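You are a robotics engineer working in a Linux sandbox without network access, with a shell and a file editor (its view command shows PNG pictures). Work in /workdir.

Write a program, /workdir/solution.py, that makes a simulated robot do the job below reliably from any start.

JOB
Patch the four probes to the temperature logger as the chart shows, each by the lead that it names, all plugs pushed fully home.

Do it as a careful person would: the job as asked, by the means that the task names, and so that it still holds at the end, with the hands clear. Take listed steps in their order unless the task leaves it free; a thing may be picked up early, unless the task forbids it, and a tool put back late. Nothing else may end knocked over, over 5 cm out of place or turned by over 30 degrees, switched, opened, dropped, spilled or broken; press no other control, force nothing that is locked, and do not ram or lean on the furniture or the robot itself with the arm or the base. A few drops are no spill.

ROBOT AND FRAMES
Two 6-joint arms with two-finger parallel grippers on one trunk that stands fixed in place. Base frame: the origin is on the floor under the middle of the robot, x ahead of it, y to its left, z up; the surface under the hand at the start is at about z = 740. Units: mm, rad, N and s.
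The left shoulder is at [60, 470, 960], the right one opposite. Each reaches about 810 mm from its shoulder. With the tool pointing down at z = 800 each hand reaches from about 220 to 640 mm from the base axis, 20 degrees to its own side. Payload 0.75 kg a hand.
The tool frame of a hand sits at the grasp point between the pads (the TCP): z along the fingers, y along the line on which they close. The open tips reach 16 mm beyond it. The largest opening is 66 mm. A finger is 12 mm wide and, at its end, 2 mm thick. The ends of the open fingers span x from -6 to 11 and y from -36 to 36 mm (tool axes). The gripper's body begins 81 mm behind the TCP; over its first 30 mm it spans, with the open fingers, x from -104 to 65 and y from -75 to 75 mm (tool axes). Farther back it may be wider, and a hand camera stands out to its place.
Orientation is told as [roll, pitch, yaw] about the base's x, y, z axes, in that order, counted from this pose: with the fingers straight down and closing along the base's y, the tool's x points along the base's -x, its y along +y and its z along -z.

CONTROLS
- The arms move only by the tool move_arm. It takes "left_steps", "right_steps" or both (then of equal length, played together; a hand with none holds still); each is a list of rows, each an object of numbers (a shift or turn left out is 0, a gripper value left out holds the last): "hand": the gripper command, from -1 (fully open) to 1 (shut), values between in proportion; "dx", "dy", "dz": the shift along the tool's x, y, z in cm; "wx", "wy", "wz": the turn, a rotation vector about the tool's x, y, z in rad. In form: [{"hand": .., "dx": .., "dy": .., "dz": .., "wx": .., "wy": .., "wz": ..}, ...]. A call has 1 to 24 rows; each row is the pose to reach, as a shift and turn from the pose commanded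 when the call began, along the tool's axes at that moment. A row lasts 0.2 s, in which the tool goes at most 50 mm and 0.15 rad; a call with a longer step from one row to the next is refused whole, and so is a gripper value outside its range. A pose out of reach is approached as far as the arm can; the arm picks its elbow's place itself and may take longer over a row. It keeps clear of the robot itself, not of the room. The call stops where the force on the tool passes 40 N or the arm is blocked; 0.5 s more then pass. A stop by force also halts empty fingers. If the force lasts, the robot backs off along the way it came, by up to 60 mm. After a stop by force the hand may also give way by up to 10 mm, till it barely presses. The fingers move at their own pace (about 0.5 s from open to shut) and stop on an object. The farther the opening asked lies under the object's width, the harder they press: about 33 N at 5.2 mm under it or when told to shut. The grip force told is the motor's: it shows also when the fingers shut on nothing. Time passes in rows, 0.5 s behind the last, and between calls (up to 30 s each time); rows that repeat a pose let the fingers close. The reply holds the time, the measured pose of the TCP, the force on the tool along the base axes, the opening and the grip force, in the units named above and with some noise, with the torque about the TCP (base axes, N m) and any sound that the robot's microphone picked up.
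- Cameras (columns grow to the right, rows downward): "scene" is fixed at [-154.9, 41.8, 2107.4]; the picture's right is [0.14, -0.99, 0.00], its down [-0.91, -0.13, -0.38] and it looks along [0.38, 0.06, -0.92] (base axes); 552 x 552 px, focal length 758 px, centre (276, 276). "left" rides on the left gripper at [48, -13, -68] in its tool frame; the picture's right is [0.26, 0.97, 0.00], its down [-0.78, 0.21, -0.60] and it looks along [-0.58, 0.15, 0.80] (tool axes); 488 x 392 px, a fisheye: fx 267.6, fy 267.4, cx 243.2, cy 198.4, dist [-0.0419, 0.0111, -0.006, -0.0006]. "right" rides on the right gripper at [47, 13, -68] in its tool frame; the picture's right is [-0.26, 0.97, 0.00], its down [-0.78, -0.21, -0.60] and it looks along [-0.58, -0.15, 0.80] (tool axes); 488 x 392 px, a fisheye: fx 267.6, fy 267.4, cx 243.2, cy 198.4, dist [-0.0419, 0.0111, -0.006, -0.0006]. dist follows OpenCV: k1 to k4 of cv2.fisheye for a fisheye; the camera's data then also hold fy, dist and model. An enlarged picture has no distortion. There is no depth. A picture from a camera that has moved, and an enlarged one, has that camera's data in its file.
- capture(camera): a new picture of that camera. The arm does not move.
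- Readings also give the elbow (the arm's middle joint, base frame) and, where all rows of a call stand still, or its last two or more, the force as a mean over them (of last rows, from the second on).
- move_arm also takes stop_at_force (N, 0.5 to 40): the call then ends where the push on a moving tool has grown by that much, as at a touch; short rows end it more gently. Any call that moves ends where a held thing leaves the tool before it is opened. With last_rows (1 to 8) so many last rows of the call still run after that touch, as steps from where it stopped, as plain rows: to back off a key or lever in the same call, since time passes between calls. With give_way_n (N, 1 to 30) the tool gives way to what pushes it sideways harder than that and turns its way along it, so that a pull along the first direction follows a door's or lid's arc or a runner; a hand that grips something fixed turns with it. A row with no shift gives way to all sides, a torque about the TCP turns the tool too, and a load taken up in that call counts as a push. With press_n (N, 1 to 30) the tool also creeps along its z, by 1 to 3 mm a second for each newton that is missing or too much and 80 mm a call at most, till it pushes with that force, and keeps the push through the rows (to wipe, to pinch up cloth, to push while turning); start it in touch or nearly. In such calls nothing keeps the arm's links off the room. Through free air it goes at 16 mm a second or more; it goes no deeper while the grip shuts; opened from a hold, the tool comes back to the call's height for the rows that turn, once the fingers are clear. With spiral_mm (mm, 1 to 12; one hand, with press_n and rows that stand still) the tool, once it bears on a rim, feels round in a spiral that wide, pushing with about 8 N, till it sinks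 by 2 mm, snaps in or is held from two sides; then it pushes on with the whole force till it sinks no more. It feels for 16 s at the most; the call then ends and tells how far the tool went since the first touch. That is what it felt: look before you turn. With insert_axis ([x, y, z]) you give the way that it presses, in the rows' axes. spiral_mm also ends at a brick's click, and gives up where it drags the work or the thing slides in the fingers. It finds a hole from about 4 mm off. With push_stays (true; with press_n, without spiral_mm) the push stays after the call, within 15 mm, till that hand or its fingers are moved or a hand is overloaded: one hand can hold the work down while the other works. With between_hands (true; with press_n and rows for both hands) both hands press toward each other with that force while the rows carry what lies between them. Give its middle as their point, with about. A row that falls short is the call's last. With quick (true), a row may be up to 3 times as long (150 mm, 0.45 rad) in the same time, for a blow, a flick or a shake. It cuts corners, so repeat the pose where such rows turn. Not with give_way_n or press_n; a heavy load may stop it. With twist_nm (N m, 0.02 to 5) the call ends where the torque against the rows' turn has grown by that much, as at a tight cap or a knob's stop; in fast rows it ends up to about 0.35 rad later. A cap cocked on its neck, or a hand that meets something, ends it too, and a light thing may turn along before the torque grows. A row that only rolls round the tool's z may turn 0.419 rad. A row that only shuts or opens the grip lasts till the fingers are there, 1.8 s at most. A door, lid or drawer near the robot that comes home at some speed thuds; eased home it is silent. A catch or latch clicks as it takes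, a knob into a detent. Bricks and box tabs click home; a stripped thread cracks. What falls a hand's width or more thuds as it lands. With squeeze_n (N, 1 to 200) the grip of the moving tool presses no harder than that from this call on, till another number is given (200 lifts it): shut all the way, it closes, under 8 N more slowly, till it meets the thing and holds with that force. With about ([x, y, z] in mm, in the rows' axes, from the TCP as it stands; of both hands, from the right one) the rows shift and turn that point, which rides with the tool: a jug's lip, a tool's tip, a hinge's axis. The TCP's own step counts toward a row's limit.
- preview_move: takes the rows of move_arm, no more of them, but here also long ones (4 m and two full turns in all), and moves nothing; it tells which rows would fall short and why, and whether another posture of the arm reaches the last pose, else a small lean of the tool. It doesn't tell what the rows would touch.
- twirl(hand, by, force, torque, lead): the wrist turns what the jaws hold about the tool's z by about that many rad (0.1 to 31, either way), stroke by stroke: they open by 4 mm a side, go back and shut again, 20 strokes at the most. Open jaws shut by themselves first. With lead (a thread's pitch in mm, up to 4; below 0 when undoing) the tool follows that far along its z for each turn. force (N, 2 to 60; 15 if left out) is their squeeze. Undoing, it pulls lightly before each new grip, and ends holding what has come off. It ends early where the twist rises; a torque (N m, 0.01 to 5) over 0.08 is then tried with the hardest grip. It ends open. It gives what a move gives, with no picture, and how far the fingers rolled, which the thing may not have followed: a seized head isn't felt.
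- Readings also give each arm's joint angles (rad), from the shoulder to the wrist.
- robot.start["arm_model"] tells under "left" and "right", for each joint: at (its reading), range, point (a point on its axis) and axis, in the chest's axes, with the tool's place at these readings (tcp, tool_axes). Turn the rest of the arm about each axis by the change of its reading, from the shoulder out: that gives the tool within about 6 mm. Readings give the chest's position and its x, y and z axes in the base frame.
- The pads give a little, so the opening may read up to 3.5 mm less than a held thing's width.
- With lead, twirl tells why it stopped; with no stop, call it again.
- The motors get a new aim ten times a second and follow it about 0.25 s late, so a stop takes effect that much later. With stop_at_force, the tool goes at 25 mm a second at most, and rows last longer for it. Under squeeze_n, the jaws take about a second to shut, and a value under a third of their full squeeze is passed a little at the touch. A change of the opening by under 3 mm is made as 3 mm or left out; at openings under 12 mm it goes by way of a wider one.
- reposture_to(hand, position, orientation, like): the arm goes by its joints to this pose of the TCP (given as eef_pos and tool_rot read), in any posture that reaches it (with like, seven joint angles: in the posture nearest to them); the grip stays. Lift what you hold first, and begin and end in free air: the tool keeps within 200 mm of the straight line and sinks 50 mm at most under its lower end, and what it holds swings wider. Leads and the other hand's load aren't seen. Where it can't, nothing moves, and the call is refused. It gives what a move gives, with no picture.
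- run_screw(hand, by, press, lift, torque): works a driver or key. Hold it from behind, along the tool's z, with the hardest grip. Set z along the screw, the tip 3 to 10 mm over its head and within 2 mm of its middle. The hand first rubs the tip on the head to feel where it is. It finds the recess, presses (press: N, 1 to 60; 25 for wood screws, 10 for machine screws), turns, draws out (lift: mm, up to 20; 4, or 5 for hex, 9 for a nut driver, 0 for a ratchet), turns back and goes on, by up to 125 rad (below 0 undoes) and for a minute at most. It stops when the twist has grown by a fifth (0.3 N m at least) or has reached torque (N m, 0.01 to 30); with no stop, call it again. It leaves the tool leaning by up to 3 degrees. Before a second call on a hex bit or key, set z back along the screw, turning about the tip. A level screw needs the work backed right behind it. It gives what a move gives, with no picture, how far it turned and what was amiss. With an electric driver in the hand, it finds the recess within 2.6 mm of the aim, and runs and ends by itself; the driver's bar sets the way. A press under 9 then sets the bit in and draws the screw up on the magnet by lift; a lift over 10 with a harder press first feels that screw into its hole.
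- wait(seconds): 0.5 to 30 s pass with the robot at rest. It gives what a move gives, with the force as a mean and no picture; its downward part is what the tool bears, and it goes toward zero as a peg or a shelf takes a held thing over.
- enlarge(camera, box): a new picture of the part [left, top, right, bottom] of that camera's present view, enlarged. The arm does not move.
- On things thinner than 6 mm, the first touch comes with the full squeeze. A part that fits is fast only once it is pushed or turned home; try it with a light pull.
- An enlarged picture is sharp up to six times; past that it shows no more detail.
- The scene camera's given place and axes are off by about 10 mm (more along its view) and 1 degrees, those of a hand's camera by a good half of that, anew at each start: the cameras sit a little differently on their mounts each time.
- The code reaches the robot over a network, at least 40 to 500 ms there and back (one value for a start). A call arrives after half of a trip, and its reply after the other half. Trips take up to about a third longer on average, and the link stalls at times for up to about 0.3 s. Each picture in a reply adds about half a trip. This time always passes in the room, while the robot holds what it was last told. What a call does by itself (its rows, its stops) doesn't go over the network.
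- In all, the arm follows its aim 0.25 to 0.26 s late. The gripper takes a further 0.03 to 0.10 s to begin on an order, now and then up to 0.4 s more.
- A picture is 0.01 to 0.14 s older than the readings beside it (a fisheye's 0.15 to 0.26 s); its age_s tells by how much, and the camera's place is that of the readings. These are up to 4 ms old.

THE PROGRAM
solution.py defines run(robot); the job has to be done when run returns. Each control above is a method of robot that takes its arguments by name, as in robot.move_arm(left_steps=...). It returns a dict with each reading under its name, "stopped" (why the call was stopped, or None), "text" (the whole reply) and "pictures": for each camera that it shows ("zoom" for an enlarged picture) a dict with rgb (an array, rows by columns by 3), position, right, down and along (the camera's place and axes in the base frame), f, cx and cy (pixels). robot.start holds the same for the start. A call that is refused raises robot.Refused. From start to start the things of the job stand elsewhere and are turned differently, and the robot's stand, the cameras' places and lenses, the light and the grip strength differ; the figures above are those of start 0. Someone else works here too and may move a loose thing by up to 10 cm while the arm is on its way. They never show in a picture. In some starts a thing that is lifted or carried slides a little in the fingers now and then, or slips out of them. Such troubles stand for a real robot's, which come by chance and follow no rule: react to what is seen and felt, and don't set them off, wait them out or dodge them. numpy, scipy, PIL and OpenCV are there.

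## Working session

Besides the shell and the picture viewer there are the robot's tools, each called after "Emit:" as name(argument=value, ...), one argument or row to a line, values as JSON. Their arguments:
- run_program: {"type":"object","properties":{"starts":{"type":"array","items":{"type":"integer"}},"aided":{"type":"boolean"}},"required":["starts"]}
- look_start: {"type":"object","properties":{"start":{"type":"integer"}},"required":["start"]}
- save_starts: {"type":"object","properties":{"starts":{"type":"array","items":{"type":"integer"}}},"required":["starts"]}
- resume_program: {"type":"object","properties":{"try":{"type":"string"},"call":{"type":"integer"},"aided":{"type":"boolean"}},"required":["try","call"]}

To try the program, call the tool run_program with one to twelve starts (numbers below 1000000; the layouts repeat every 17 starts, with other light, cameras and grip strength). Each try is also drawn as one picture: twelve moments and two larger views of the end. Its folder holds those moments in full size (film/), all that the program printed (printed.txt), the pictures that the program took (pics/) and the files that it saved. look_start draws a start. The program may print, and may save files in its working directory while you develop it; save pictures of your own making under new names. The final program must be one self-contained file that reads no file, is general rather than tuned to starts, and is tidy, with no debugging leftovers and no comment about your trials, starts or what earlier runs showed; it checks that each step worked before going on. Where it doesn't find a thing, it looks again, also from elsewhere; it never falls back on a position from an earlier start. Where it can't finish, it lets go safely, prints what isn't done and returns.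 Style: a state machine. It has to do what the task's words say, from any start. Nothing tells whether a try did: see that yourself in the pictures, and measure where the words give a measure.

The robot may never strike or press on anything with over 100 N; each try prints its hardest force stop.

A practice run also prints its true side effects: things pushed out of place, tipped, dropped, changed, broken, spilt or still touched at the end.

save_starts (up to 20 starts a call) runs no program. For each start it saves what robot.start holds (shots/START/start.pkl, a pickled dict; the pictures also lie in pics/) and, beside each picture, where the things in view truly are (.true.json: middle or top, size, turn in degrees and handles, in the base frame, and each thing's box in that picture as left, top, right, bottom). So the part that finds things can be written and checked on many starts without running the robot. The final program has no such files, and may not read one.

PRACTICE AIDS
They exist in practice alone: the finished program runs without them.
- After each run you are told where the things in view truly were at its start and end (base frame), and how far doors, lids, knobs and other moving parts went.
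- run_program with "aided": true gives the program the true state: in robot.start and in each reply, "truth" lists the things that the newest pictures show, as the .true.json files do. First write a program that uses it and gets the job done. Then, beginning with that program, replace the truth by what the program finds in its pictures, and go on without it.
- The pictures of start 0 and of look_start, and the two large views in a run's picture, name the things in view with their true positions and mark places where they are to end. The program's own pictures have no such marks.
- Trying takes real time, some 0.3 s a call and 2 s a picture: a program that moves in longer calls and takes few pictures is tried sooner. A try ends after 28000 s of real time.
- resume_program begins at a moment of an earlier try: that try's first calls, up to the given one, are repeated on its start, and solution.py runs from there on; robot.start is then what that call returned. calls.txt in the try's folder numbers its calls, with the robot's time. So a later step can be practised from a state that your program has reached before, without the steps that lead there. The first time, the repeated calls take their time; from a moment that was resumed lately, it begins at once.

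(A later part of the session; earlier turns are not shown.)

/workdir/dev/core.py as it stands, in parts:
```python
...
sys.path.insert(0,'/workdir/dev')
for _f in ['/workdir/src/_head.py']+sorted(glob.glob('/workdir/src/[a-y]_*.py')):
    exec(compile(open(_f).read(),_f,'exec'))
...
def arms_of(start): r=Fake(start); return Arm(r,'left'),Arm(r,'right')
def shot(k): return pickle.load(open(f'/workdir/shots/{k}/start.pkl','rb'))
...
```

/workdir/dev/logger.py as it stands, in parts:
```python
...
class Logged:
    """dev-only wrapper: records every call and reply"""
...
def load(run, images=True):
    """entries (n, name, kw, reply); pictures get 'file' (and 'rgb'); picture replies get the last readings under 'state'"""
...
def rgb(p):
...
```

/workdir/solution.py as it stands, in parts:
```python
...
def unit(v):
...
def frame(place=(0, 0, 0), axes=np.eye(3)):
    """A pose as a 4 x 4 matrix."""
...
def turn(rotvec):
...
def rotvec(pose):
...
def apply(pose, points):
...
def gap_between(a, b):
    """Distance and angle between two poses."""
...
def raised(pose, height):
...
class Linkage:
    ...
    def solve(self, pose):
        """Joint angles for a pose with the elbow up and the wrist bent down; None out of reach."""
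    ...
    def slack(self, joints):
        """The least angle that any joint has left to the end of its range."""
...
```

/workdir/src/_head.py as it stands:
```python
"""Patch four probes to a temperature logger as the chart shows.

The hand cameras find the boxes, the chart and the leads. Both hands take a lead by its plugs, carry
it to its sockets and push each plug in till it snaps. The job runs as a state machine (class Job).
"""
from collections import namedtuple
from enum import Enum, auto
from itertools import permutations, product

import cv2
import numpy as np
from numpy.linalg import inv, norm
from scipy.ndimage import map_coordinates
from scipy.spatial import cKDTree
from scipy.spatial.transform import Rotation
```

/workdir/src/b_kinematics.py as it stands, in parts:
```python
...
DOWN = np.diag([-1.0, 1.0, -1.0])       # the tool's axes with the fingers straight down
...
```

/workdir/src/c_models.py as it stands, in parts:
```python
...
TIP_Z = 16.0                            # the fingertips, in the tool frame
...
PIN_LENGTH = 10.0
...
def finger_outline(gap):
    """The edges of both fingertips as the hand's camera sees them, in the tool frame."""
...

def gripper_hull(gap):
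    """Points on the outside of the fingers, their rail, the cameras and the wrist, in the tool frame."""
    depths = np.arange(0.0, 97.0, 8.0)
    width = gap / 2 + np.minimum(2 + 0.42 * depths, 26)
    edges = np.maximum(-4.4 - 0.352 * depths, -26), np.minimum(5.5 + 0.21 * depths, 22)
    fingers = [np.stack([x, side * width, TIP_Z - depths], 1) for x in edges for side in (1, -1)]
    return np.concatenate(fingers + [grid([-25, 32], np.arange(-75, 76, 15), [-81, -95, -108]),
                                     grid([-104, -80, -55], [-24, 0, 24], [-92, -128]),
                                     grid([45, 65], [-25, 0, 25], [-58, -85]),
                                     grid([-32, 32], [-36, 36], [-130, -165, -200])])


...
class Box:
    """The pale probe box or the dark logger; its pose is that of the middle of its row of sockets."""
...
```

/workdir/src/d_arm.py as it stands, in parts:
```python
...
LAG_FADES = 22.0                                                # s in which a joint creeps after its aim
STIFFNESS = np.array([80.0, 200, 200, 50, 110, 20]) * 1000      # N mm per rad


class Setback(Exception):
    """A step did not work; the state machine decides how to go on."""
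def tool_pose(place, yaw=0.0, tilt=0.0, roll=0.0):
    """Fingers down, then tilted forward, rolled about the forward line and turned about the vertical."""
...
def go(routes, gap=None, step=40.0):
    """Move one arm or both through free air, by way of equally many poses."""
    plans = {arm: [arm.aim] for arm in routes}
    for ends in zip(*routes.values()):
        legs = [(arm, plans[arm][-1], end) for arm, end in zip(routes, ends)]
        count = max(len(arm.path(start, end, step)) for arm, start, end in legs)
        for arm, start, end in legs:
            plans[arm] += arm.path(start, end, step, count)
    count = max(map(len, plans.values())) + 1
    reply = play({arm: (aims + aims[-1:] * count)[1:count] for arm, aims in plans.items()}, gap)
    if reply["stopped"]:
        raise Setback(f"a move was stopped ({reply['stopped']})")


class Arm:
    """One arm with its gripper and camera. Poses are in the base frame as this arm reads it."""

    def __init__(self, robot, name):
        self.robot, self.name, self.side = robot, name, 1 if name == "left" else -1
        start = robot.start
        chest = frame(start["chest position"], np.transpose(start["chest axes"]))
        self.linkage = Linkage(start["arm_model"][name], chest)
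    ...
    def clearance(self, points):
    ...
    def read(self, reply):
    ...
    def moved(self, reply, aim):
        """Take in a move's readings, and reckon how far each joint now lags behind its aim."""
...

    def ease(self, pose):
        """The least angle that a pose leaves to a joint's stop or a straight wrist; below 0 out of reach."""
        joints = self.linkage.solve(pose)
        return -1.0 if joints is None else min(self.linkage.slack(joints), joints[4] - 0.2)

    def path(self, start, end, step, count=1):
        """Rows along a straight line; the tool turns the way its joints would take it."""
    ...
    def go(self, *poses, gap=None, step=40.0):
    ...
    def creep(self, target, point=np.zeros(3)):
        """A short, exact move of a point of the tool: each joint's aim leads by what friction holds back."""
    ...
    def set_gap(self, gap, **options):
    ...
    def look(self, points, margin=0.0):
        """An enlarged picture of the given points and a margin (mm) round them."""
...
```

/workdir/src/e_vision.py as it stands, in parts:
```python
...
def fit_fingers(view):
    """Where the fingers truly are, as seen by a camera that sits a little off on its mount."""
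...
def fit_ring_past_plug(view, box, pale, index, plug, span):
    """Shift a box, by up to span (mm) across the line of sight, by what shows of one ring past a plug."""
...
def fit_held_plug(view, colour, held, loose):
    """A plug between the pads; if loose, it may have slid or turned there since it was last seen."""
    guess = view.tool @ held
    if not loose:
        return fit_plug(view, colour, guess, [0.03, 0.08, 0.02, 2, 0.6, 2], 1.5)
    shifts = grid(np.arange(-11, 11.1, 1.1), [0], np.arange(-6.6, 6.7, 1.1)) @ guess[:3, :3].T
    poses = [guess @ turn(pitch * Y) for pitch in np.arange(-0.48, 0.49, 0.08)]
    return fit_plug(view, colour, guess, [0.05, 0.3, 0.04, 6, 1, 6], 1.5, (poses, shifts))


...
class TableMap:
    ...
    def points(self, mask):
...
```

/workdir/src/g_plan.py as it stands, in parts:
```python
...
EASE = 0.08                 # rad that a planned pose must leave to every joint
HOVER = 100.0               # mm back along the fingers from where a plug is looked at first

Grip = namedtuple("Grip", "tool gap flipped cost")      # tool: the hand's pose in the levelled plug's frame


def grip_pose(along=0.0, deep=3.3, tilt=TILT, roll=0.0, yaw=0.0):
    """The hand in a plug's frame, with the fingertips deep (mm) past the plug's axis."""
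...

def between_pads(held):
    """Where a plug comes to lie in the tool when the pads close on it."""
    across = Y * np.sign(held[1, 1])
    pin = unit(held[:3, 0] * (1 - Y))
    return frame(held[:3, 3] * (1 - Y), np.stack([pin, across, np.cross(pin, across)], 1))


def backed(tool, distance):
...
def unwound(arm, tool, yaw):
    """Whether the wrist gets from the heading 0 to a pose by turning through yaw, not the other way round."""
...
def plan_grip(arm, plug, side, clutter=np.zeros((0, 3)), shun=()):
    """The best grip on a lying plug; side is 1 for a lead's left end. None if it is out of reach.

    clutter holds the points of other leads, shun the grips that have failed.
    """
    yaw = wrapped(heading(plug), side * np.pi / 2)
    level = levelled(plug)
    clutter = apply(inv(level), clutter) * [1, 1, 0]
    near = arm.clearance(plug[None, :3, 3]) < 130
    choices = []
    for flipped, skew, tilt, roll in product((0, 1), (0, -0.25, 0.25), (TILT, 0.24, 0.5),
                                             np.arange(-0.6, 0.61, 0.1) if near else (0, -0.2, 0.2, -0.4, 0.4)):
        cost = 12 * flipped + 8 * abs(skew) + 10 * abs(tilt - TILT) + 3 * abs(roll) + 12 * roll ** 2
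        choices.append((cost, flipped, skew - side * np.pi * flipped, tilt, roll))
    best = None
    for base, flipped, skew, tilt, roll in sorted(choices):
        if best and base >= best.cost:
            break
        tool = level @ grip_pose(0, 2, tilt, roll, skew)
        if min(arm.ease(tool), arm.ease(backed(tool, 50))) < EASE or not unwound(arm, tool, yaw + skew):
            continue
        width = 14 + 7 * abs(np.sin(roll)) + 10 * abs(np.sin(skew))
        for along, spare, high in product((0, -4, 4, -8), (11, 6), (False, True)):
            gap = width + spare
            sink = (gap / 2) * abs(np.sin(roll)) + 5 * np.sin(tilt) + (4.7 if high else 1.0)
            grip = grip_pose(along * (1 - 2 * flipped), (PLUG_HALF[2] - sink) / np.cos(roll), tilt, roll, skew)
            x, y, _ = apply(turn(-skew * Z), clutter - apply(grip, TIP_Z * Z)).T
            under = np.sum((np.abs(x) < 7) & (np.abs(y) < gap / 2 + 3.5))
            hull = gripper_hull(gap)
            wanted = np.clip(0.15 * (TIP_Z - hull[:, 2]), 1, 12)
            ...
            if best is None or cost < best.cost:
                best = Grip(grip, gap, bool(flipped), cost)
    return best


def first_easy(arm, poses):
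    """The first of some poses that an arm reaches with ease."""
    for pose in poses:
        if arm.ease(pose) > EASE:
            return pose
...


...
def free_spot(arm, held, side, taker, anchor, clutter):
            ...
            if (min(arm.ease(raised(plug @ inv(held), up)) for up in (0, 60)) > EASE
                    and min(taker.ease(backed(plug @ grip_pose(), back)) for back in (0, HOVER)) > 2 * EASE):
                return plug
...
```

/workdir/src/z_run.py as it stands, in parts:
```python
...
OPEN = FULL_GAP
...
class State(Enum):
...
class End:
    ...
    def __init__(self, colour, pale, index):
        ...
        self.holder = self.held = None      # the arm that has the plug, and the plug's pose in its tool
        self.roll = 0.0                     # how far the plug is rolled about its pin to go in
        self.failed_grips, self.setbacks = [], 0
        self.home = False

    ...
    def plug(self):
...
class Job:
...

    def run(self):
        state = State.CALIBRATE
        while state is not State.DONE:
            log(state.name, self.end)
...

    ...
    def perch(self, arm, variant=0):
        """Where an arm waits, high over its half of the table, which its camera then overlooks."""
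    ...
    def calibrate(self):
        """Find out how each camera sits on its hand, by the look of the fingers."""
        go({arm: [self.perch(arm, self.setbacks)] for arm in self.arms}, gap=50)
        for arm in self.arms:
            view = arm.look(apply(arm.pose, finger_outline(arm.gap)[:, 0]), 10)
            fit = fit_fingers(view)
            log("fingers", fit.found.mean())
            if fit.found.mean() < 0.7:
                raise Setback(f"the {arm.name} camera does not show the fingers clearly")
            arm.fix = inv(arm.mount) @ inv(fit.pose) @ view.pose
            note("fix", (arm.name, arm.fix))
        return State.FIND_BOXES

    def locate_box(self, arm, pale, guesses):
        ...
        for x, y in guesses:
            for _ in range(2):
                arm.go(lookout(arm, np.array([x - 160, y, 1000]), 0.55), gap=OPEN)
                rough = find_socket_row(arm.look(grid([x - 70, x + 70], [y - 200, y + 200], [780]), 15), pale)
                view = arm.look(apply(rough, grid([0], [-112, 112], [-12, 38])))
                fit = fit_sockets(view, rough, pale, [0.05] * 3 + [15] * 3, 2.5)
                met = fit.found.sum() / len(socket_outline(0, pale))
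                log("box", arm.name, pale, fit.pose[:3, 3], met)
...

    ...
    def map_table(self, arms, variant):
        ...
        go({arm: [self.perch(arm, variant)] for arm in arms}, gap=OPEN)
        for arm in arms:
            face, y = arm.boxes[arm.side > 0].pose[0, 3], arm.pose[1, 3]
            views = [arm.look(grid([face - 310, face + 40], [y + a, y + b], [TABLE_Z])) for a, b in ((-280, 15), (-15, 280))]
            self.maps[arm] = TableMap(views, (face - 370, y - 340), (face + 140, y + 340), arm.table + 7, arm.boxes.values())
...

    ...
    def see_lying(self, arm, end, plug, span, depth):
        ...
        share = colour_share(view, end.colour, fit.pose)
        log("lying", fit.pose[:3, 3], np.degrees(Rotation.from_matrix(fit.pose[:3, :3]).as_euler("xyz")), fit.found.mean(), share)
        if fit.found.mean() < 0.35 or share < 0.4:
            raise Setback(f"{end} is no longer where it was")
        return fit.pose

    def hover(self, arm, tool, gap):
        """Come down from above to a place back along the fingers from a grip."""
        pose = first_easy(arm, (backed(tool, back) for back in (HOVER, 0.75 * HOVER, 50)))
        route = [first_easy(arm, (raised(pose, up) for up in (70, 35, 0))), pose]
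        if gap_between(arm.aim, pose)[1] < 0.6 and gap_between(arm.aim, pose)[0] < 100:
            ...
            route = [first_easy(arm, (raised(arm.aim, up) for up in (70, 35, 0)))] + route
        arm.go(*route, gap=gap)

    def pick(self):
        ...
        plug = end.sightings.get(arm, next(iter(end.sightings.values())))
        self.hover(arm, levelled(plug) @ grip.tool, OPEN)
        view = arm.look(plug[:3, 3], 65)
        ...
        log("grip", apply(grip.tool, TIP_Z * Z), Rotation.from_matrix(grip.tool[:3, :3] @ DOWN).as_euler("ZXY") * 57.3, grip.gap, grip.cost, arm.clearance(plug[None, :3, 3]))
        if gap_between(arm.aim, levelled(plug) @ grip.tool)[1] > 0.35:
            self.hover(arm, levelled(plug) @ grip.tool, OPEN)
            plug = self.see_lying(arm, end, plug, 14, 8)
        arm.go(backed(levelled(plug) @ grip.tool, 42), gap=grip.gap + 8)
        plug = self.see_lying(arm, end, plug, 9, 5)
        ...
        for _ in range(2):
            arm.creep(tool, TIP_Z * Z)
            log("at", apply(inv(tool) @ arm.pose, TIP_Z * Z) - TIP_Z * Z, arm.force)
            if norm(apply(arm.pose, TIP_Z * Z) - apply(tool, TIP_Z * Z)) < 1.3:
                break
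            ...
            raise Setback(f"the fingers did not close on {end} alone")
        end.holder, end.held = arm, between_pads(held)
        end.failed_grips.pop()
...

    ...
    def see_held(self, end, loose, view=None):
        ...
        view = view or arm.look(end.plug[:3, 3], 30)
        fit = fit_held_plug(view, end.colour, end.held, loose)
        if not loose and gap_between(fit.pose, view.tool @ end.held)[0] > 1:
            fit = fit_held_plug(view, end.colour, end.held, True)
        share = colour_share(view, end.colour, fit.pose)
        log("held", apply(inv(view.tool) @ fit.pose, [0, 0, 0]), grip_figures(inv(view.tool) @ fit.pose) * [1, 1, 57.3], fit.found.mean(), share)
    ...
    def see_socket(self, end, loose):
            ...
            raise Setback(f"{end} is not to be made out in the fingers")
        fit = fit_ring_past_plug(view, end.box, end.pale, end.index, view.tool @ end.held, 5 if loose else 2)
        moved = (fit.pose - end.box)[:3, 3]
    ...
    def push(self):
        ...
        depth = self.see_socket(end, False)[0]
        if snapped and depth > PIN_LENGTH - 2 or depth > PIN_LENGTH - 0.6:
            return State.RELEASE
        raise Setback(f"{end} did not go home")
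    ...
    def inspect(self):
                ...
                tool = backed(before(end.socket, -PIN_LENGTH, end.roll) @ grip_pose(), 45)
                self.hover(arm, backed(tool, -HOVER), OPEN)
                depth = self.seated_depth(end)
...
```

```bash
cd /workdir && python3 - <<'EOF'
import re
def sub(path, old, new, count=1):
    s=open(path).read(); assert old in s, (path, old); open(path,'w').write(s.replace(old,new,count))

# --- head
sub('src/_head.py','from itertools import','from functools import lru_cache\nfrom itertools import')
# --- models
sub('src/c_models.py','def gripper_hull(gap):','@lru_cache(maxsize=None)\ndef gripper_hull(gap):')
# --- arm
sub('src/d_arm.py','''        for arm in arms:
            arm.moved(reply, parts[arm][-1])
''','''        if "out of reach" in reply["text"]:
            reply = dict(reply, stopped=reply["stopped"] or "a pose is out of reach")
        for arm in arms:
            arm.moved(reply, parts[arm][-1])
''')
sub('src/d_arm.py','''        raise Setback(f"a move was stopped ({reply['stopped']})")


class Arm:''','''        raise Setback(f"a move was stopped ({reply['stopped']})")


def off_stand(points):
    """How far points are from the space that the robot keeps free round its stand and its shoulders."""
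    top = np.where(np.abs(points[:, 1]) > STAND_POSTS, STAND_TOP + 70, STAND_TOP)
    return np.maximum(points[:, 0] - STAND_FRONT, points[:, 2] - top).min()


class Arm:''')
sub('src/d_arm.py','''# N mm per rad
''','''# N mm per rad
STAND_FRONT, STAND_TOP, STAND_POSTS = 178.0, 838.0, 400.0       # its x and z, and the y where the arms' posts begin
''')
sub('src/d_arm.py','''    def ease(self, pose):
        """The least angle that a pose leaves to a joint's stop or a straight wrist; below 0 out of reach."""
        joints = self.linkage.solve(pose)
        return -1.0 if joints is None else min(self.linkage.slack(joints), joints[4] - 0.2)
''','''    def ease(self, pose, gap=None):
        """The least angle that a pose leaves to a joint's stop, a straight wrist or (at 50 mm a rad) the stand."""
        joints = self.linkage.solve(pose)
        if joints is None:
            return -1.0
        hull = apply(pose, gripper_hull(round(self.gap if gap is None else gap)))
        return min(self.linkage.slack(joints), joints[4] - 0.2, off_stand(hull) / 50)
''')
# --- plan
sub('src/g_plan.py','''def between_pads(held):
    """Where a plug comes to lie in the tool when the pads close on it."""
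    across = Y * np.sign(held[1, 1])
    pin = unit(held[:3, 0] * (1 - Y))
    return frame(held[:3, 3] * (1 - Y), np.stack([pin, across, np.cross(pin, across)], 1))
''','''def untwisted(held):
    """A plug's pose in the tool, rolled about its pin till it is square to the pads; and the roll taken out."""
    pin = held[:3, 0]
    up = unit(np.cross(pin, Y * np.sign(held[1, 1])))
    square = frame(held[:3, 3], np.stack([pin, np.cross(up, pin), up], 1))
    return square, rotvec(inv(square) @ held)[0]


def between_pads(held, gap):
    """How a plug comes to lie in the tool, as untwisted gives it; a wide gap means a grip across its edges."""
    square, twist = untwisted(held)
    square[:3, 0], square[1, 3] = unit(square[:3, 0] * (1 - Y)), 0
    most = max(gap - 13.3, 0) / 8
    return untwisted(square)[0], float(np.clip(twist, -most, most))
''')
sub('src/g_plan.py','''    square = frame(held[:3, 3], np.stack([pin, np.cross(up, pin), up], 1))
    return square, rotvec(inv(square) @ held)[0]
''','''    square = frame(held[:3, 3], np.stack([pin, np.cross(up, pin), up], 1))
    return square, np.arctan2(held[:3, 1] @ up, held[:3, 2] @ up)
''')
sub('src/g_plan.py','''    near = arm.clearance(plug[None, :3, 3]) < 130
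''','''    near = arm.clearance(plug[None, :3, 3]) < 130 or plug[0, 3] < STAND_FRONT + 100
''')
sub('src/g_plan.py','''        if min(arm.ease(tool), arm.ease(backed(tool, 50))) < EASE or not unwound(arm, tool, yaw + skew):
            continue
''','''        if arm.ease(backed(tool, 50), WIDE) < EASE or not unwound(arm, tool, yaw + skew):
            continue
''')
sub('src/g_plan.py','''            x, y, _ = apply(turn(-skew * Z), clutter''','''            if arm.ease(level @ grip, gap) < EASE:
                continue
            x, y, _ = apply(turn(-skew * Z), clutter''')
sub('src/g_plan.py','hull = gripper_hull(gap)','hull = gripper_hull(round(gap))')
sub('src/g_plan.py','''HOVER = 100.0 ''','''WIDE = 34.0                 # the opening with which a hand comes up to a plug
HOVER = 100.0 ''')
sub('src/g_plan.py','''def first_easy(arm, poses):
    """The first of some poses that an arm reaches with ease."""
    for pose in poses:
        if arm.ease(pose) > EASE:''','''def first_easy(arm, poses, gap=None):
    """The first of some poses that an arm reaches with ease."""
    for pose in poses:
        if arm.ease(pose, gap) > EASE:''')
sub('src/g_plan.py','taker.ease(backed(plug @ grip_pose(), back))','taker.ease(backed(plug @ grip_pose(), back), WIDE)')

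# --- run
R='src/z_run.py'
sub(R,'''        self.roll = 0.0                     # how far the plug is rolled about its pin to go in
''','''        self.twist = 0.0                    # how far it is rolled there about its pin, beyond that pose
        self.roll = 0.0                     # how far the hand is rolled about the pin to put it in
''')
sub(R,'''        go({arm: [self.perch(arm, self.setbacks)] for arm in self.arms}, gap=50)
        for arm in self.arms:
            view = arm.look(apply(arm.pose, finger_outline(arm.gap)[:, 0]), 10)
            fit = fit_fingers(view)
            log("fingers", fit.found.mean())
            if fit.found.mean() < 0.7:
                raise Setback(f"the {arm.name} camera does not show the fingers clearly")
            arm.fix = inv(arm.mount) @ inv(fit.pose) @ view.pose
            note("fix", (arm.name, arm.fix))
        return State.FIND_BOXES
''','''        best = {arm: 0.0 for arm in self.arms}
        for x, y in ((280, 400), (250, 300), (330, 480)):
            arms = [arm for arm in self.arms if best[arm] < 0.9]
            if arms:
                go({arm: [tool_pose([x, arm.side * y, 940])] for arm in arms}, gap=50)
            for arm in arms:
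                view = arm.look(apply(arm.pose, finger_outline(arm.gap)[:, 0]), 10)
                fit = fit_fingers(view)
                log("fingers", arm.name, fit.found.mean(), (inv(fit.pose) @ view.pose)[:3, 3])
                if fit.found.mean() > best[arm]:
                    best[arm], arm.fix = fit.found.mean(), inv(arm.mount) @ inv(fit.pose) @ view.pose
                    note("fix", (arm.name, arm.fix))
        if min(best.values()) < 0.55:
            raise Setback("a camera does not show its fingers clearly")
        return State.FIND_BOXES
''')
sub(R,'''    def hover(self, arm, tool, gap):
        """Come down from above to a place back along the fingers from a grip."""
        pose = first_easy(arm, (backed(tool, back) for back in (HOVER, 0.75 * HOVER, 50)))
        route = [first_easy(arm, (raised(pose, up) for up in (70, 35, 0))), pose]''','''    def hover(self, arm, tool):
        """Come down from above to a place back along the fingers from a grip."""
        pose = first_easy(arm, (backed(tool, back) for back in (HOVER, 0.75 * HOVER, 50)), WIDE)
        route = [first_easy(arm, (raised(pose, up) for up in (70, 35, 0)), WIDE), pose]''')
sub(R,'        arm.go(*route, gap=gap)\n','        arm.go(*route, gap=WIDE)\n')
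s=open(R).read().replace('@ grip.tool, OPEN)','@ grip.tool)').replace('backed(tool, -HOVER), OPEN)','backed(tool, -HOVER))'); open(R,'w').write(s)
sub(R,'42), gap=grip.gap + 8)','42))')
sub(R,'''        for _ in range(2):
            arm.creep(tool, TIP_Z * Z)
            log("at", apply(inv(tool) @ arm.pose, TIP_Z * Z) - TIP_Z * Z, arm.force)
            if norm(apply(arm.pose, TIP_Z * Z) - apply(tool, TIP_Z * Z)) < 1.3:
                break
''','''        arm.creep(tool, TIP_Z * Z)
        log("at", apply(inv(tool) @ arm.pose, TIP_Z * Z) - TIP_Z * Z, arm.force)
''')
sub(R,'end.holder, end.held = arm, between_pads(held)','end.holder, (end.held, end.twist) = arm, between_pads(held, arm.gap)')
sub(R,'''        fit = fit_held_plug(view, end.colour, end.held, loose)
        if not loose and gap_between(fit.pose, view.tool @ end.held)[0] > 1:
            fit = fit_held_plug(view, end.colour, end.held, True)
''','''        held = end.held @ turn(end.twist * X)
        fit = fit_held_plug(view, end.colour, held, loose)
        if not loose and gap_between(fit.pose, view.tool @ held)[0] > 1:
            fit = fit_held_plug(view, end.colour, held, True)
''')
sub(R,'''fit.found.mean(), share)
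        if fit.found.mean() < 0.3 or share < 0.5:
            return False
        end.held = inv(view.tool) @ fit.pose
''','''untwisted(inv(view.tool) @ fit.pose)[1], arm.gap, fit.found.mean(), share)
        if fit.found.mean() < 0.3 or share < 0.5:
            return False
        end.held, end.twist = untwisted(inv(view.tool) @ fit.pose)
''')
sub(R,'''        fit = fit_ring_past_plug(view, end.box, end.pale, end.index, view.tool @ end.held, 5 if loose else 2)''',
'''        plug = view.tool @ end.held @ turn(end.twist * X)
        fit = fit_ring_past_plug(view, end.box, end.pale, end.index, plug, 5 if loose else 2)''')
sub('src/e_vision.py','[0.05, 0.3, 0.04, 6, 1, 6]','[0.1, 0.3, 0.04, 6, 1, 6]')
EOF
cat > dev/tail.py <<'EOF'


import sys, os, pickle, json, time; sys.path.insert(0,'/workdir/dev')
from logger import Logged
np.set_printoptions(precision=3,suppress=True,linewidth=170)
_run=run
_out=open('debug.txt','w')
def log(*a): print(f'[{_rb.n}]',*[round(float(x),2) if isinstance(x,(float,np.floating)) else x.round(1) if isinstance(x,np.ndarray) else x for x in a],file=_out,flush=True)
def note(tag,data): _rb.note(tag,data)
class _P(pickle.Pickler):
    def persistent_id(s,o):
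        if o is _rb: return 'robot'
        if isinstance(o,type) and globals().get(o.__name__) is o and o.__module__==__name__: return 'cls:'+o.__name__
class _U(pickle.Unpickler):
    def persistent_load(s,p): return _rb if p=='robot' else globals()[p[4:]]
def _wrap(name):
    fn=getattr(Job,name)
    def state(self):
        import gzip
        os.makedirs('states',exist_ok=True)
        keep={m:m.rgb for m in self.maps.values()}
        for m in keep: m.rgb=m.rgb.clip(0,255).astype(np.uint8)[:1,:1]
        with gzip.open(f'states/{_rb.n}_{name}.pkl','wb',1) as f: _P(f).dump(self)
        for m in keep: m.rgb=keep[m]
        return fn(self)
    setattr(Job,name,state)
if 'Job' in globals():
    for _s in State:
        if _s.name!='DONE': _wrap(_s.name.lower())
def load_job(path):
    import gzip
    with gzip.open(path,'rb') as f: return _U(f).load()
def run(robot):
    global _rb
    _rb=Logged(robot)
    if RESUME:
        job=load_job(RESUME); n,name=os.path.basename(RESUME)[:-4].split('_',1); _rb.n=int(n)
        if 'resumed' in globals(): return resumed(job)
        return job.run(State[name.upper()])
    _run(_rb)
EOF
cat > dev/build.py <<'EOF'
import glob, sys, re
# build.py [final] [extra.py] [state.pkl]: solution.py = src parts (+ experiment); with "final" the logger is left out
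args=sys.argv[1:]
parts=['/workdir/src/_head.py']+sorted(glob.glob('/workdir/src/[a-z]_*.py'))+[a for a in args if a.endswith('.py')]
text='\n\n'.join(open(f).read() for f in parts)
if 'final' in args:
    text=re.sub(r'^ *(log|note)\(.*\n','',text,flags=re.M)
else:
    import os
    resume=next((os.path.abspath(a) for a in args if a.endswith('.pkl')),None)
    text+=f'\n\nRESUME={resume!r}'+open('/workdir/dev/tail.py').read()
open('/workdir/solution.py','w').write(text)
compile(text,'solution.py','exec')
EOF
python3 - <<'EOF'
R='/workdir/src/z_run.py'
s=open(R).read()
s=s.replace('''    def run(self):
        state = State.CALIBRATE
''','''    def run(self, state=State.CALIBRATE):
''')
open(R,'w').write(s)
EOF
cat dev/t9.py | head -30
```

```text
from core import *
import time
data=pickle.load(open('layouts.pkl','rb')); L,R=arms_of(shot(0))
for a in (L,R): print([a.angles(tool_pose([350,a.side*300,800],y))[5] for y in (0,1)])
t=time.time()
for k,(pb,lb,found) in data.items():
    line=f'{k:2d}'
    for a in (L,R): a.boxes={True:Box(pb,True),False:Box(lb,False)}
    for (c,s),P in found.items():
        a=(L,R)[s]; P=P.copy(); P[2,3]=a.table+7; g=plan_grip(a,P,a.side)
        if g is None: line+=f' {c[0]}{s}:NONE'
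        elif g.cost>.5:
            e=Rotation.from_matrix(g.tool[:3,:3]@DOWN).as_euler('ZXY'); line+=f' {c[0]}{s}(d{a.clearance(P[None,:3,3]):.0f} y{e[0]:.1f} r{e[1]:.1f} t{-e[2]:.2f} g{g.gap:.0f} c{g.cost:.0f})'
    print(line)
print(time.time()-t)
log=load('009'); vs=views('009')
fix=nudge(np.array([0,.002,-.006,-.675,4.369,9.418])); held=inv(grip_pose())
for v in vs[5:30:3]:
    v.pose=v.pose@fix; v.rgb=v.rgb*table_tint(v,[Box(frame([488,275,788]),True)]).astype(np.float32); t=time.time()
    F=fit_held_plug(v,'green',held@nudge(np.array([0,.25,0,5,0,-2])),True); h=inv(v.tool)@F.pose; F2=fit_held_plug(v,'green',h,False)
    print(h[:3,3],np.degrees(rotvec(inv(held)@h)),F.found.mean().round(2),F2.found.mean().round(2),colour_share(v,'green',F.pose),round(time.time()-t,2))
```

```bash
cd /workdir && python3 - <<'EOF'
def sub(path, old, new, count=1):
    s=open(path).read(); assert old in s, (path, old); open(path,'w').write(s.replace(old,new,count))
sub('src/g_plan.py','''        if arm.ease(backed(tool, 50), WIDE) < EASE or not unwound(arm, tool, yaw + skew):
''','''        if arm.ease(tool, 0) < 0 or arm.ease(backed(tool, 50), WIDE) < EASE or not unwound(arm, tool, yaw + skew):
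''')
EOF
cd dev && cat > t11.py <<'EOF'
from core import *
import time
data=pickle.load(open('layouts.pkl','rb')); L,R=arms_of(shot(0))
t=time.time()
for k,(pb,lb,found) in data.items():
    line=f'{k:2d}'
    for a in (L,R): a.boxes={True:Box(pb,True),False:Box(lb,False)}
    for (c,s),P in found.items():
        a=(L,R)[s]; P=P.copy(); P[2,3]=a.table+7
        for dx in ((0,-8) if P[0,3]<260 else (0,)):
            Q=frame([dx,0,0])@P; g=plan_grip(a,Q,a.side)
            if g is None: line+=f' {c[0]}{s}:NONE({Q[0,3]:.0f})'
            elif g.cost>.5:
                e=Rotation.from_matrix(g.tool[:3,:3]@DOWN).as_euler('ZXY'); line+=f' {c[0]}{s}(x{Q[0,3]:.0f} d{a.clearance(Q[None,:3,3]):.0f} y{e[0]:.1f} r{e[1]:.1f} t{-e[2]:.2f} g{g.gap:.0f} c{g.cost:.0f})'
    print(line)
print(time.time()-t)
for x in (215,205,200,195,190):
  for yaw in (1.3,1.57,1.85):
    for a,y in ((L,360),(R,-179)):
        Q=frame([x,y,a.table+7])@turn(a.side*yaw*Z); g=plan_grip(a,Q,a.side)
        e=g and Rotation.from_matrix(g.tool[:3,:3]@DOWN).as_euler('ZXY')
        print(x,yaw,a.name,g and f'y{e[0]:.1f} r{e[1]:.1f} t{-e[2]:.2f} g{g.gap:.0f} c{g.cost:.0f}',end=' | ')
  print()
EOF
python3 t11.py
```

```text
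 0 y0(x449 d40 y-0.0 r-0.3 t0.24 g27 c3) b0(x473 d15 y-0.2 r-0.4 t0.35 g25 c13) y1(x501 d48 y3.1 r-0.1 t0.35 g26 c13) g1(x345 d149 y-0.0 r0.0 t0.24 g25 c1)
 1 y0(x410 d18 y-0.2 r-0.4 t0.35 g25 c9) r1(x233 d231 y-0.0 r-0.2 t0.35 g26 c1) r1(x225 d238 y-0.0 r-0.3 t0.35 g27 c2) g1(x383 d54 y-0.0 r0.3 t0.35 g27 c2) b1(x388 d50 y0.2 r0.3 t0.35 g30 c4)
 2 b0(x478 d19 y-0.0 r-0.5 t0.35 g28 c4) g1(x414 d65 y-0.0 r0.2 t0.35 g26 c1)
 3 r1(x239 d235 y-0.0 r-0.2 t0.35 g26 c1) b1(x406 d69 y-0.0 r0.2 t0.35 g26 c1)
 4 y0(x456 d38 y-0.0 r-0.3 t0.24 g27 c3) y1(x437 d35 y0.3 r0.4 t0.35 g30 c5)
 5 b0(x438 d77 y-0.0 r-0.3 t0.24 g27 c3) y1(x495 d3 y2.9 r-0.6 t0.35 g26 c34) g1(x441 d69 y-0.0 r0.3 t0.35 g27 c2)
 6 y0(x510 d49 y-0.0 r-0.4 t0.24 g28 c4) y1(x505 d40 y-0.0 r0.5 t0.24 g28 c6)
 7 b0(x513 d38 y-0.0 r-0.4 t0.35 g28 c3) b1(x512 d69 y0.3 r0.4 t0.35 g30 c5)
 8 r0(x229 d207 y-0.0 r0.2 t0.35 g26 c1) r0(x221 d215 y-0.0 r0.3 t0.35 g27 c2) y0(x389 d85 y-0.0 r0.0 t0.24 g25 c1) b0(x366 d69 y-0.0 r-0.2 t0.35 g26 c1) r1(x227 d223 y-0.0 r-0.3 t0.35 g27 c2) r1(x219 d231 y-0.0 r-0.3 t0.35 g27 c2) y1(x388 d46 y0.0 r0.4 t0.35 g28 c3) b1(x404 d55 y0.2 r0.2 t0.35 g29 c4)
 9 y0(x490 d50 y-0.0 r-0.3 t0.35 g27 c2) b1(x462 d70 y-0.0 r0.2 t0.35 g26 c1)
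10 y1(x277 d216 y-0.0 r-0.3 t0.35 g27 c2) g1(x244 d270 y-0.0 r-0.2 t0.35 g26 c1)
11 r0(x213 d219 y-0.0 r0.3 t0.35 g27 c2) r0(x205 d227 y-0.0 r0.3 t0.35 g22 c3) g0(x379 d81 y-0.0 r-0.2 t0.35 g26 c1) r1(x215 d220 y-0.0 r-0.2 t0.35 g26 c1) r1(x207 d228 y-0.0 r-0.3 t0.35 g27 c2) y1(x401 d34 y0.2 r0.5 t0.35 g31 c6)
12 b0(x539 d81 y-0.0 r-0.3 t0.35 g27 c3) b1(x464 d77 y-0.0 r0.2 t0.35 g26 c1)
13 y0(x566 d71 y-0.0 r-0.3 t0.24 g27 c3) y1(x447 d151 y0.3 r0.4 t0.24 g30 c6)
7.969619274139404
215 1.3 left y-0.0 r0.3 t0.24 g27 c3 | 215 1.3 right y-0.0 r-0.3 t0.35 g27 c2 | 215 1.57 left y-0.0 r0.3 t0.35 g27 c2 | 215 1.57 right y-0.0 r-0.2 t0.35 g26 c1 | 215 1.85 left y-0.0 r0.2 t0.35 g26 c1 | 215 1.85 right y0.0 r-0.1 t0.35 g26 c0 | 
205 1.3 left y0.0 r0.5 t0.35 g28 c4 | 205 1.3 right y-0.0 r-0.5 t0.35 g28 c4 | 205 1.57 left y-0.0 r0.3 t0.35 g22 c3 | 205 1.57 right y-0.0 r-0.3 t0.35 g22 c3 | 205 1.85 left y-0.0 r0.3 t0.35 g27 c2 | 205 1.85 right y-0.0 r-0.3 t0.35 g27 c2 | 
200 1.3 left y-0.0 r0.5 t0.24 g28 c6 | 200 1.3 right y-0.0 r-0.5 t0.24 g28 c6 | 200 1.57 left y0.0 r0.4 t0.35 g28 c3 | 200 1.57 right y-0.0 r-0.4 t0.35 g28 c3 | 200 1.85 left y-0.0 r0.3 t0.35 g22 c3 | 200 1.85 right y-0.0 r-0.3 t0.35 g22 c3 | 
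195 1.3 left y-0.0 r0.6 t0.24 g29 c7 | 195 1.3 right y-0.0 r-0.6 t0.24 g29 c7 | 195 1.57 left y0.0 r0.5 t0.35 g23 c5 | 195 1.57 right y-0.0 r-0.5 t0.35 g23 c5 | 195 1.85 left y0.0 r0.4 t0.35 g23 c4 | 195 1.85 right y-0.0 r-0.4 t0.35 g23 c4 | 
190 1.3 left y3.1 r-0.6 t0.35 g24 c20 | 190 1.3 right y3.1 r0.6 t0.35 g24 c20 | 190 1.57 left y0.2 r0.6 t0.35 g26 c23 | 190 1.57 right y-0.2 r-0.6 t0.35 g26 c23 | 190 1.85 left y-0.0 r0.6 t0.35 g24 c8 | 190 1.85 right y0.0 r-0.6 t0.35 g24 c8 | 
```

```bash
cd /workdir && python3 - <<'EOF'
def sub(path, old, new, count=1):
    s=open(path).read(); assert old in s, (path, old); open(path,'w').write(s.replace(old,new,count))
P='src/g_plan.py'
sub(P,'''Grip = namedtuple("Grip", "tool gap flipped cost")      # tool: the hand's pose in the levelled plug's frame
''','''# tool is the hand's pose in the levelled plug's frame. A rolled hand's lower finger meets the table early, so
# it stays back by rise (mm) till the fingers have closed from gap to snug.
Grip = namedtuple("Grip", "tool gap snug rise flipped cost")
''')
sub(P,'''            gap = width + spare
            sink = (gap / 2) * abs(np.sin(roll)) + 5 * np.sin(tilt) + (4.7 if high else 1.0)
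''','''            gap, snug = width + spare, width + 2.5
            sink = (snug / 2 + 1) * abs(np.sin(roll)) + 5 * np.sin(tilt) + (4.7 if high else 1.0)
''')
sub(P,'Grip(grip, gap, bool(flipped), cost)','Grip(grip, gap, snug, (gap - snug) / 2 * abs(np.tan(roll)), bool(flipped), cost)')
sub('src/z_run.py','''        arm.creep(tool, TIP_Z * Z)
''','''        if grip.rise > 0.7:
            arm.creep(backed(tool, grip.rise + 1), TIP_Z * Z)
            log("pre", apply(inv(tool) @ arm.pose, TIP_Z * Z) - TIP_Z * Z, arm.force)
            arm.set_gap(grip.snug)
        arm.creep(tool, TIP_Z * Z)
''')
sub('src/z_run.py','''        if snapped and depth > PIN_LENGTH - 2 or depth > PIN_LENGTH - 0.6:
''','''        if snapped and depth > PIN_LENGTH - 2:
''')
EOF
python3 dev/build.py
```

```text
(no output)
```

Emit:
run_program(
  starts=[3,11,0,5],
  aided=true,
)

```text
start 3: the program ran to its end; ended at 630 s after 411 calls; force stops 0; side effects: none; picture: runs/016_start3/film.png
truly, at the start (base frame, mm): yellow lead middle [344.0, -22.0, 743.0]; yellow plug middle [349.0, 248.0, 747.0], turned -31.0 degrees; yellow plug middle [339.0, -291.0, 747.0], turned -38.0 degrees; red lead middle [302.0, 128.0, 743.0]; red plug middle [344.0, 395.0, 747.0], turned 19.0 degrees; red plug middle [260.0, -138.0, 747.0], turned -99.0 degrees; blue lead middle [406.0, 62.0, 743.0]; blue plug middle [391.0, 331.0, 747.0], turned -23.0 degrees; blue plug middle [422.0, -207.0, 747.0], turned -113.0 degrees; green lead middle [251.0, -11.0, 743.0]; green plug middle [226.0, 258.0, 747.0], turned -159.0 degrees; green plug middle [276.0, -279.0, 747.0], turned 25.0 degrees
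truly, at the end (base frame, mm): yellow lead middle [375.0, 106.0, 765.0]; yellow plug middle [467.0, 309.0, 786.0], turned -148.0 degrees; yellow plug middle [467.0, -93.0, 786.0], turned 3.0 degrees; red lead middle [337.0, 150.0, 760.0]; red plug middle [467.0, 253.0, 786.0], turned 178.0 degrees; red plug middle [468.0, 19.0, 785.0], turned -90.0 degrees; blue lead middle [358.0, 18.0, 758.0]; blue plug middle [468.0, 197.0, 785.0], turned -151.0 degrees; blue plug middle [468.0, -149.0, 785.0], turned -43.0 degrees; green lead middle [332.0, 67.0, 761.0]; green plug middle [467.0, 141.0, 786.0], turned 173.0 degrees; green plug middle [468.0, -37.0, 786.0], turned 7.0 degrees
chart: probe 1 - yellow - CH 3, probe 2 - red - CH 1, probe 3 - blue - CH 4, probe 4 - green - CH 2
push: the yellow plug for socket 1 of the probe box did not go home
align: the red plug for socket 1 of the logger does not line up with its socket
all eight plugs are home

start 11: the program ran to its end; ended at 1263 s after 754 calls; force stops 2, the hardest at 40 N; side effects: none; picture: runs/016_start11/film.png
truly, at the start (base frame, mm): yellow lead middle [400.0, 233.0, 743.0]; yellow plug middle [404.0, 502.0, 747.0], turned -7.0 degrees; yellow plug middle [395.0, -37.0, 747.0], turned 18.0 degrees; red lead middle [211.0, 91.0, 743.0]; red plug middle [212.0, 360.0, 747.0], turned -160.0 degrees; red plug middle [209.0, -179.0, 747.0], turned -134.0 degrees; blue lead middle [305.0, -50.0, 744.0]; blue plug middle [383.0, 209.0, 749.0], turned -24.0 degrees; blue plug middle [251.0, -315.0, 747.0], turned 153.0 degrees; green lead middle [351.0, 147.0, 743.0]; green plug middle [381.0, 414.0, 747.0], turned 6.0 degrees; green plug middle [326.0, -122.0, 747.0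], turned -119.0 degrees; patch chart middle [674.0, 124.0, 903.0], turned -85.0 degrees
truly, at the end (base frame, mm): yellow lead middle [325.0, 105.0, 763.0]; yellow plug middle [417.0, 309.0, 786.0], turned -150.0 degrees; yellow plug middle [417.0, -93.0, 786.0], turned 5.0 degrees; red lead middle [300.0, 109.0, 758.0]; red plug middle [417.0, 253.0, 785.0], turned -33.0 degrees; red plug middle [418.0, 18.0, 785.0], turned 119.0 degrees; blue lead middle [316.0, -1.0, 776.0]; blue plug middle [384.0, 164.0, 753.0], turned -163.0 degrees; blue plug middle [417.0, -149.0, 784.0], turned 174.0 degrees; green lead middle [306.0, 103.0, 756.0]; green plug middle [417.0, 140.0, 785.0], turned -61.0 degrees; green plug middle [417.0, -37.0, 785.0], turned 142.0 degrees
chart: probe 1 - yellow - CH 3, probe 2 - red - CH 1, probe 3 - blue - CH 4, probe 4 - green - CH 2
push: the yellow plug for socket 1 of the probe box did not go home
bring: a move was stopped (stopped in row 2 (left hand): the force on the tool passed its limit at 40 N (the readings are from after the stop); the commanded pose is now the measured one)
push: the green plug for socket 4 of the probe box is not to be made out in the fingers
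pick: the fingers did not close on the red plug for socket 1 of the logger alone
align: the red plug for socket 1 of the logger does not line up with its socket
push: the red plug for socket 1 of the logger did not go home
align: the green plug for socket 4 of the probe box does not line up with its socket
bring: the yellow plug for socket 3 of the logger has slipped out
push: the yellow plug for socket 1 of the probe box did not go home
push: the yellow plug for socket 1 of the probe box did not go home
all eight plugs are home

start 0: the program ran to its end; ended at 888 s after 772 calls; force stops 3, the hardest at 40 N; side effects: none; picture: runs/016_start0/film.png
truly, at the start (base frame, mm): yellow lead middle [466.0, 97.0, 744.0]; yellow plug middle [449.0, 367.0, 747.0], turned -80.0 degrees; yellow plug middle [476.0, -172.0, 747.0], turned 49.0 degrees; red lead middle [267.0, 88.0, 743.0]; red plug middle [263.0, 357.0, 747.0], turned -158.0 degrees; red plug middle [272.0, -182.0, 747.0], turned -133.0 degrees; blue lead middle [453.0, 17.0, 743.0]; blue plug middle [475.0, 284.0, 747.0], turned -24.0 degrees; blue plug middle [432.0, -250.0, 747.0], turned -84.0 degrees; green lead middle [358.0, 237.0, 743.0]; green plug middle [396.0, 504.0, 747.0], turned -116.0 degrees; green plug middle [321.0, -30.0, 747.0], turned -84.0 degrees
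truly, at the end (base frame, mm): yellow lead middle [378.0, 149.0, 758.0]; yellow plug middle [467.0, 358.0, 785.0], turned -22.0 degrees; yellow plug middle [468.0, -43.0, 786.0], turned -19.0 degrees; red lead middle [397.0, 244.0, 770.0]; red plug middle [467.0, 304.0, 785.0], turned -118.0 degrees; red plug middle [467.0, 69.0, 785.0], turned -90.0 degrees; blue lead middle [365.0, 79.0, 760.0]; blue plug middle [468.0, 247.0, 785.0], turned -158.0 degrees; blue plug middle [467.0, -99.0, 785.0], turned 87.0 degrees; green lead middle [335.0, 172.0, 750.0]; green plug middle [468.0, 191.0, 785.0], turned 34.0 degrees; green plug middle [415.0, -4.0, 747.0], turned -42.0 degrees
chart: probe 1 - yellow - CH 3, probe 2 - red - CH 1, probe 3 - blue - CH 4, probe 4 - green - CH 2
bring: the blue plug for socket 3 of the probe box has slipped out
push: the blue plug for socket 4 of the logger did not go home
push: the green plug for socket 2 of the logger did not go home
align: the green plug for socket 2 of the logger does not line up with its socket
push: the green plug for socket 2 of the logger did not go home
push: the green plug for socket 2 of the logger did not go home
push: the green plug for socket 2 of the logger did not go home
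align: the green plug for socket 2 of the logger does not line up with its socket
push: the green plug for socket 2 of the logger did not go home
recover: a move was stopped (stopped in row 6 (right hand): the force on the tool passed its limit at 40 N (the readings are from after the stop); the commanded pose is now the measured one)
align: the red plug for socket 1 of the logger does not line up with its socket
push: the red plug for socket 1 of the logger did not go home
push: the yellow plug for socket 1 of the probe box did not go home
push: the yellow plug for socket 1 of the probe box did not go home
push: the yellow plug for socket 1 of the probe box did not go home
push: the yellow plug for socket 3 of the logger did not go home
push: the yellow plug for socket 3 of the logger did not go home
not done: the green plug for socket 2 of the logger

start 5: the program ran to its end; ended at 659 s after 563 calls; force stops 0; side effects: none; picture: runs/016_start5/film.png
truly, at the start (base frame, mm): yellow lead middle [411.0, 170.0, 743.0]; yellow plug middle [342.0, 432.0, 747.0], turned -44.0 degrees; yellow plug middle [468.0, -92.0, 747.0], turned -30.0 degrees; red lead middle [268.0, 173.0, 743.0]; red plug middle [252.0, 442.0, 747.0], turned -156.0 degrees; red plug middle [285.0, -97.0, 747.0], turned -130.0 degrees; blue lead middle [410.0, 115.0, 744.0]; blue plug middle [418.0, 380.0, 747.0], turned -110.0 degrees; blue plug middle [388.0, -151.0, 747.0], turned 174.0 degrees; green lead middle [386.0, 55.0, 744.0]; green plug middle [353.0, 322.0, 747.0], turned 14.0 degrees; green plug middle [418.0, -211.0, 747.0], turned -106.0 degrees; patch chart middle [720.0, 179.0, 903.0], turned -85.0 degrees
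truly, at the end (base frame, mm): yellow lead middle [377.0, 106.0, 759.0]; yellow plug middle [467.0, 309.0, 785.0], turned -165.0 degrees; yellow plug middle [467.0, -93.0, 786.0], turned 9.0 degrees; red lead middle [256.0, 171.0, 743.0]; red plug middle [252.0, 441.0, 747.0], turned 142.0 degrees; red plug middle [285.0, -97.0, 747.0], turned -163.0 degrees; blue lead middle [357.0, 17.0, 760.0]; blue plug middle [467.0, 197.0, 785.0], turned 160.0 degrees; blue plug middle [467.0, -149.0, 786.0], turned 0.0 degrees; green lead middle [332.0, 67.0, 761.0]; green plug middle [467.0, 141.0, 785.0], turned -144.0 degrees; green plug middle [467.0, -37.0, 785.0], turned 167.0 degrees
chart: probe 1 - yellow - CH 3, probe 2 - red - CH 1, probe 3 - blue - CH 4, probe 4 - green - CH 2
align: the green plug for socket 2 of the logger does not line up with its socket
push: the green plug for socket 2 of the logger did not go home
push: the blue plug for socket 4 of the logger did not go home
push: the blue plug for socket 4 of the logger did not go home
push: the blue plug for socket 4 of the logger did not go home
push: the blue plug for socket 4 of the logger did not go home
push: the yellow plug for socket 3 of the logger did not go home
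push: the yellow plug for socket 3 of the logger did not go home
push: the yellow plug for socket 3 of the logger did not go home
push: the yellow plug for socket 3 of the logger did not go home
lift: a pose is out of reach
lift: a pose is out of reach
lift: a pose is out of reach
lift: a pose is out of reach
lift: a pose is out of reach
lift: a pose is out of reach
lift: a pose is out of reach
lift: a pose is out of reach
lift: a pose is out of reach
lift: a pose is out of reach
lift: a pose is out of reach
lift: a pose is out of reach
lift: a pose is out of reach
lift: a pose is out of reach
lift: a pose is out of reach
lift: a pose is out of reach
lift: a pose is out of reach
lift: a pose is out of reach
lift: a pose is out of reach
lift: a pose is out of reach
lift: a pose is out of reach
lift: a pose is out of reach
lift: a pose is out of reach
lift: a pose is out of reach
lift: a pose is out of reach
lift: a pose is out of reach
lift: a pose is out of reach
lift: a pose is out of reach
lift: a pose is out of reach
lift: a pose is out of reach
not done: the red plug for socket 2 of the probe box; the red plug for socket 1 of the logger
```

```bash
cd /workdir; ls runs | tail -4
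```

```text
016_start0
016_start11
016_start3
016_start5
```

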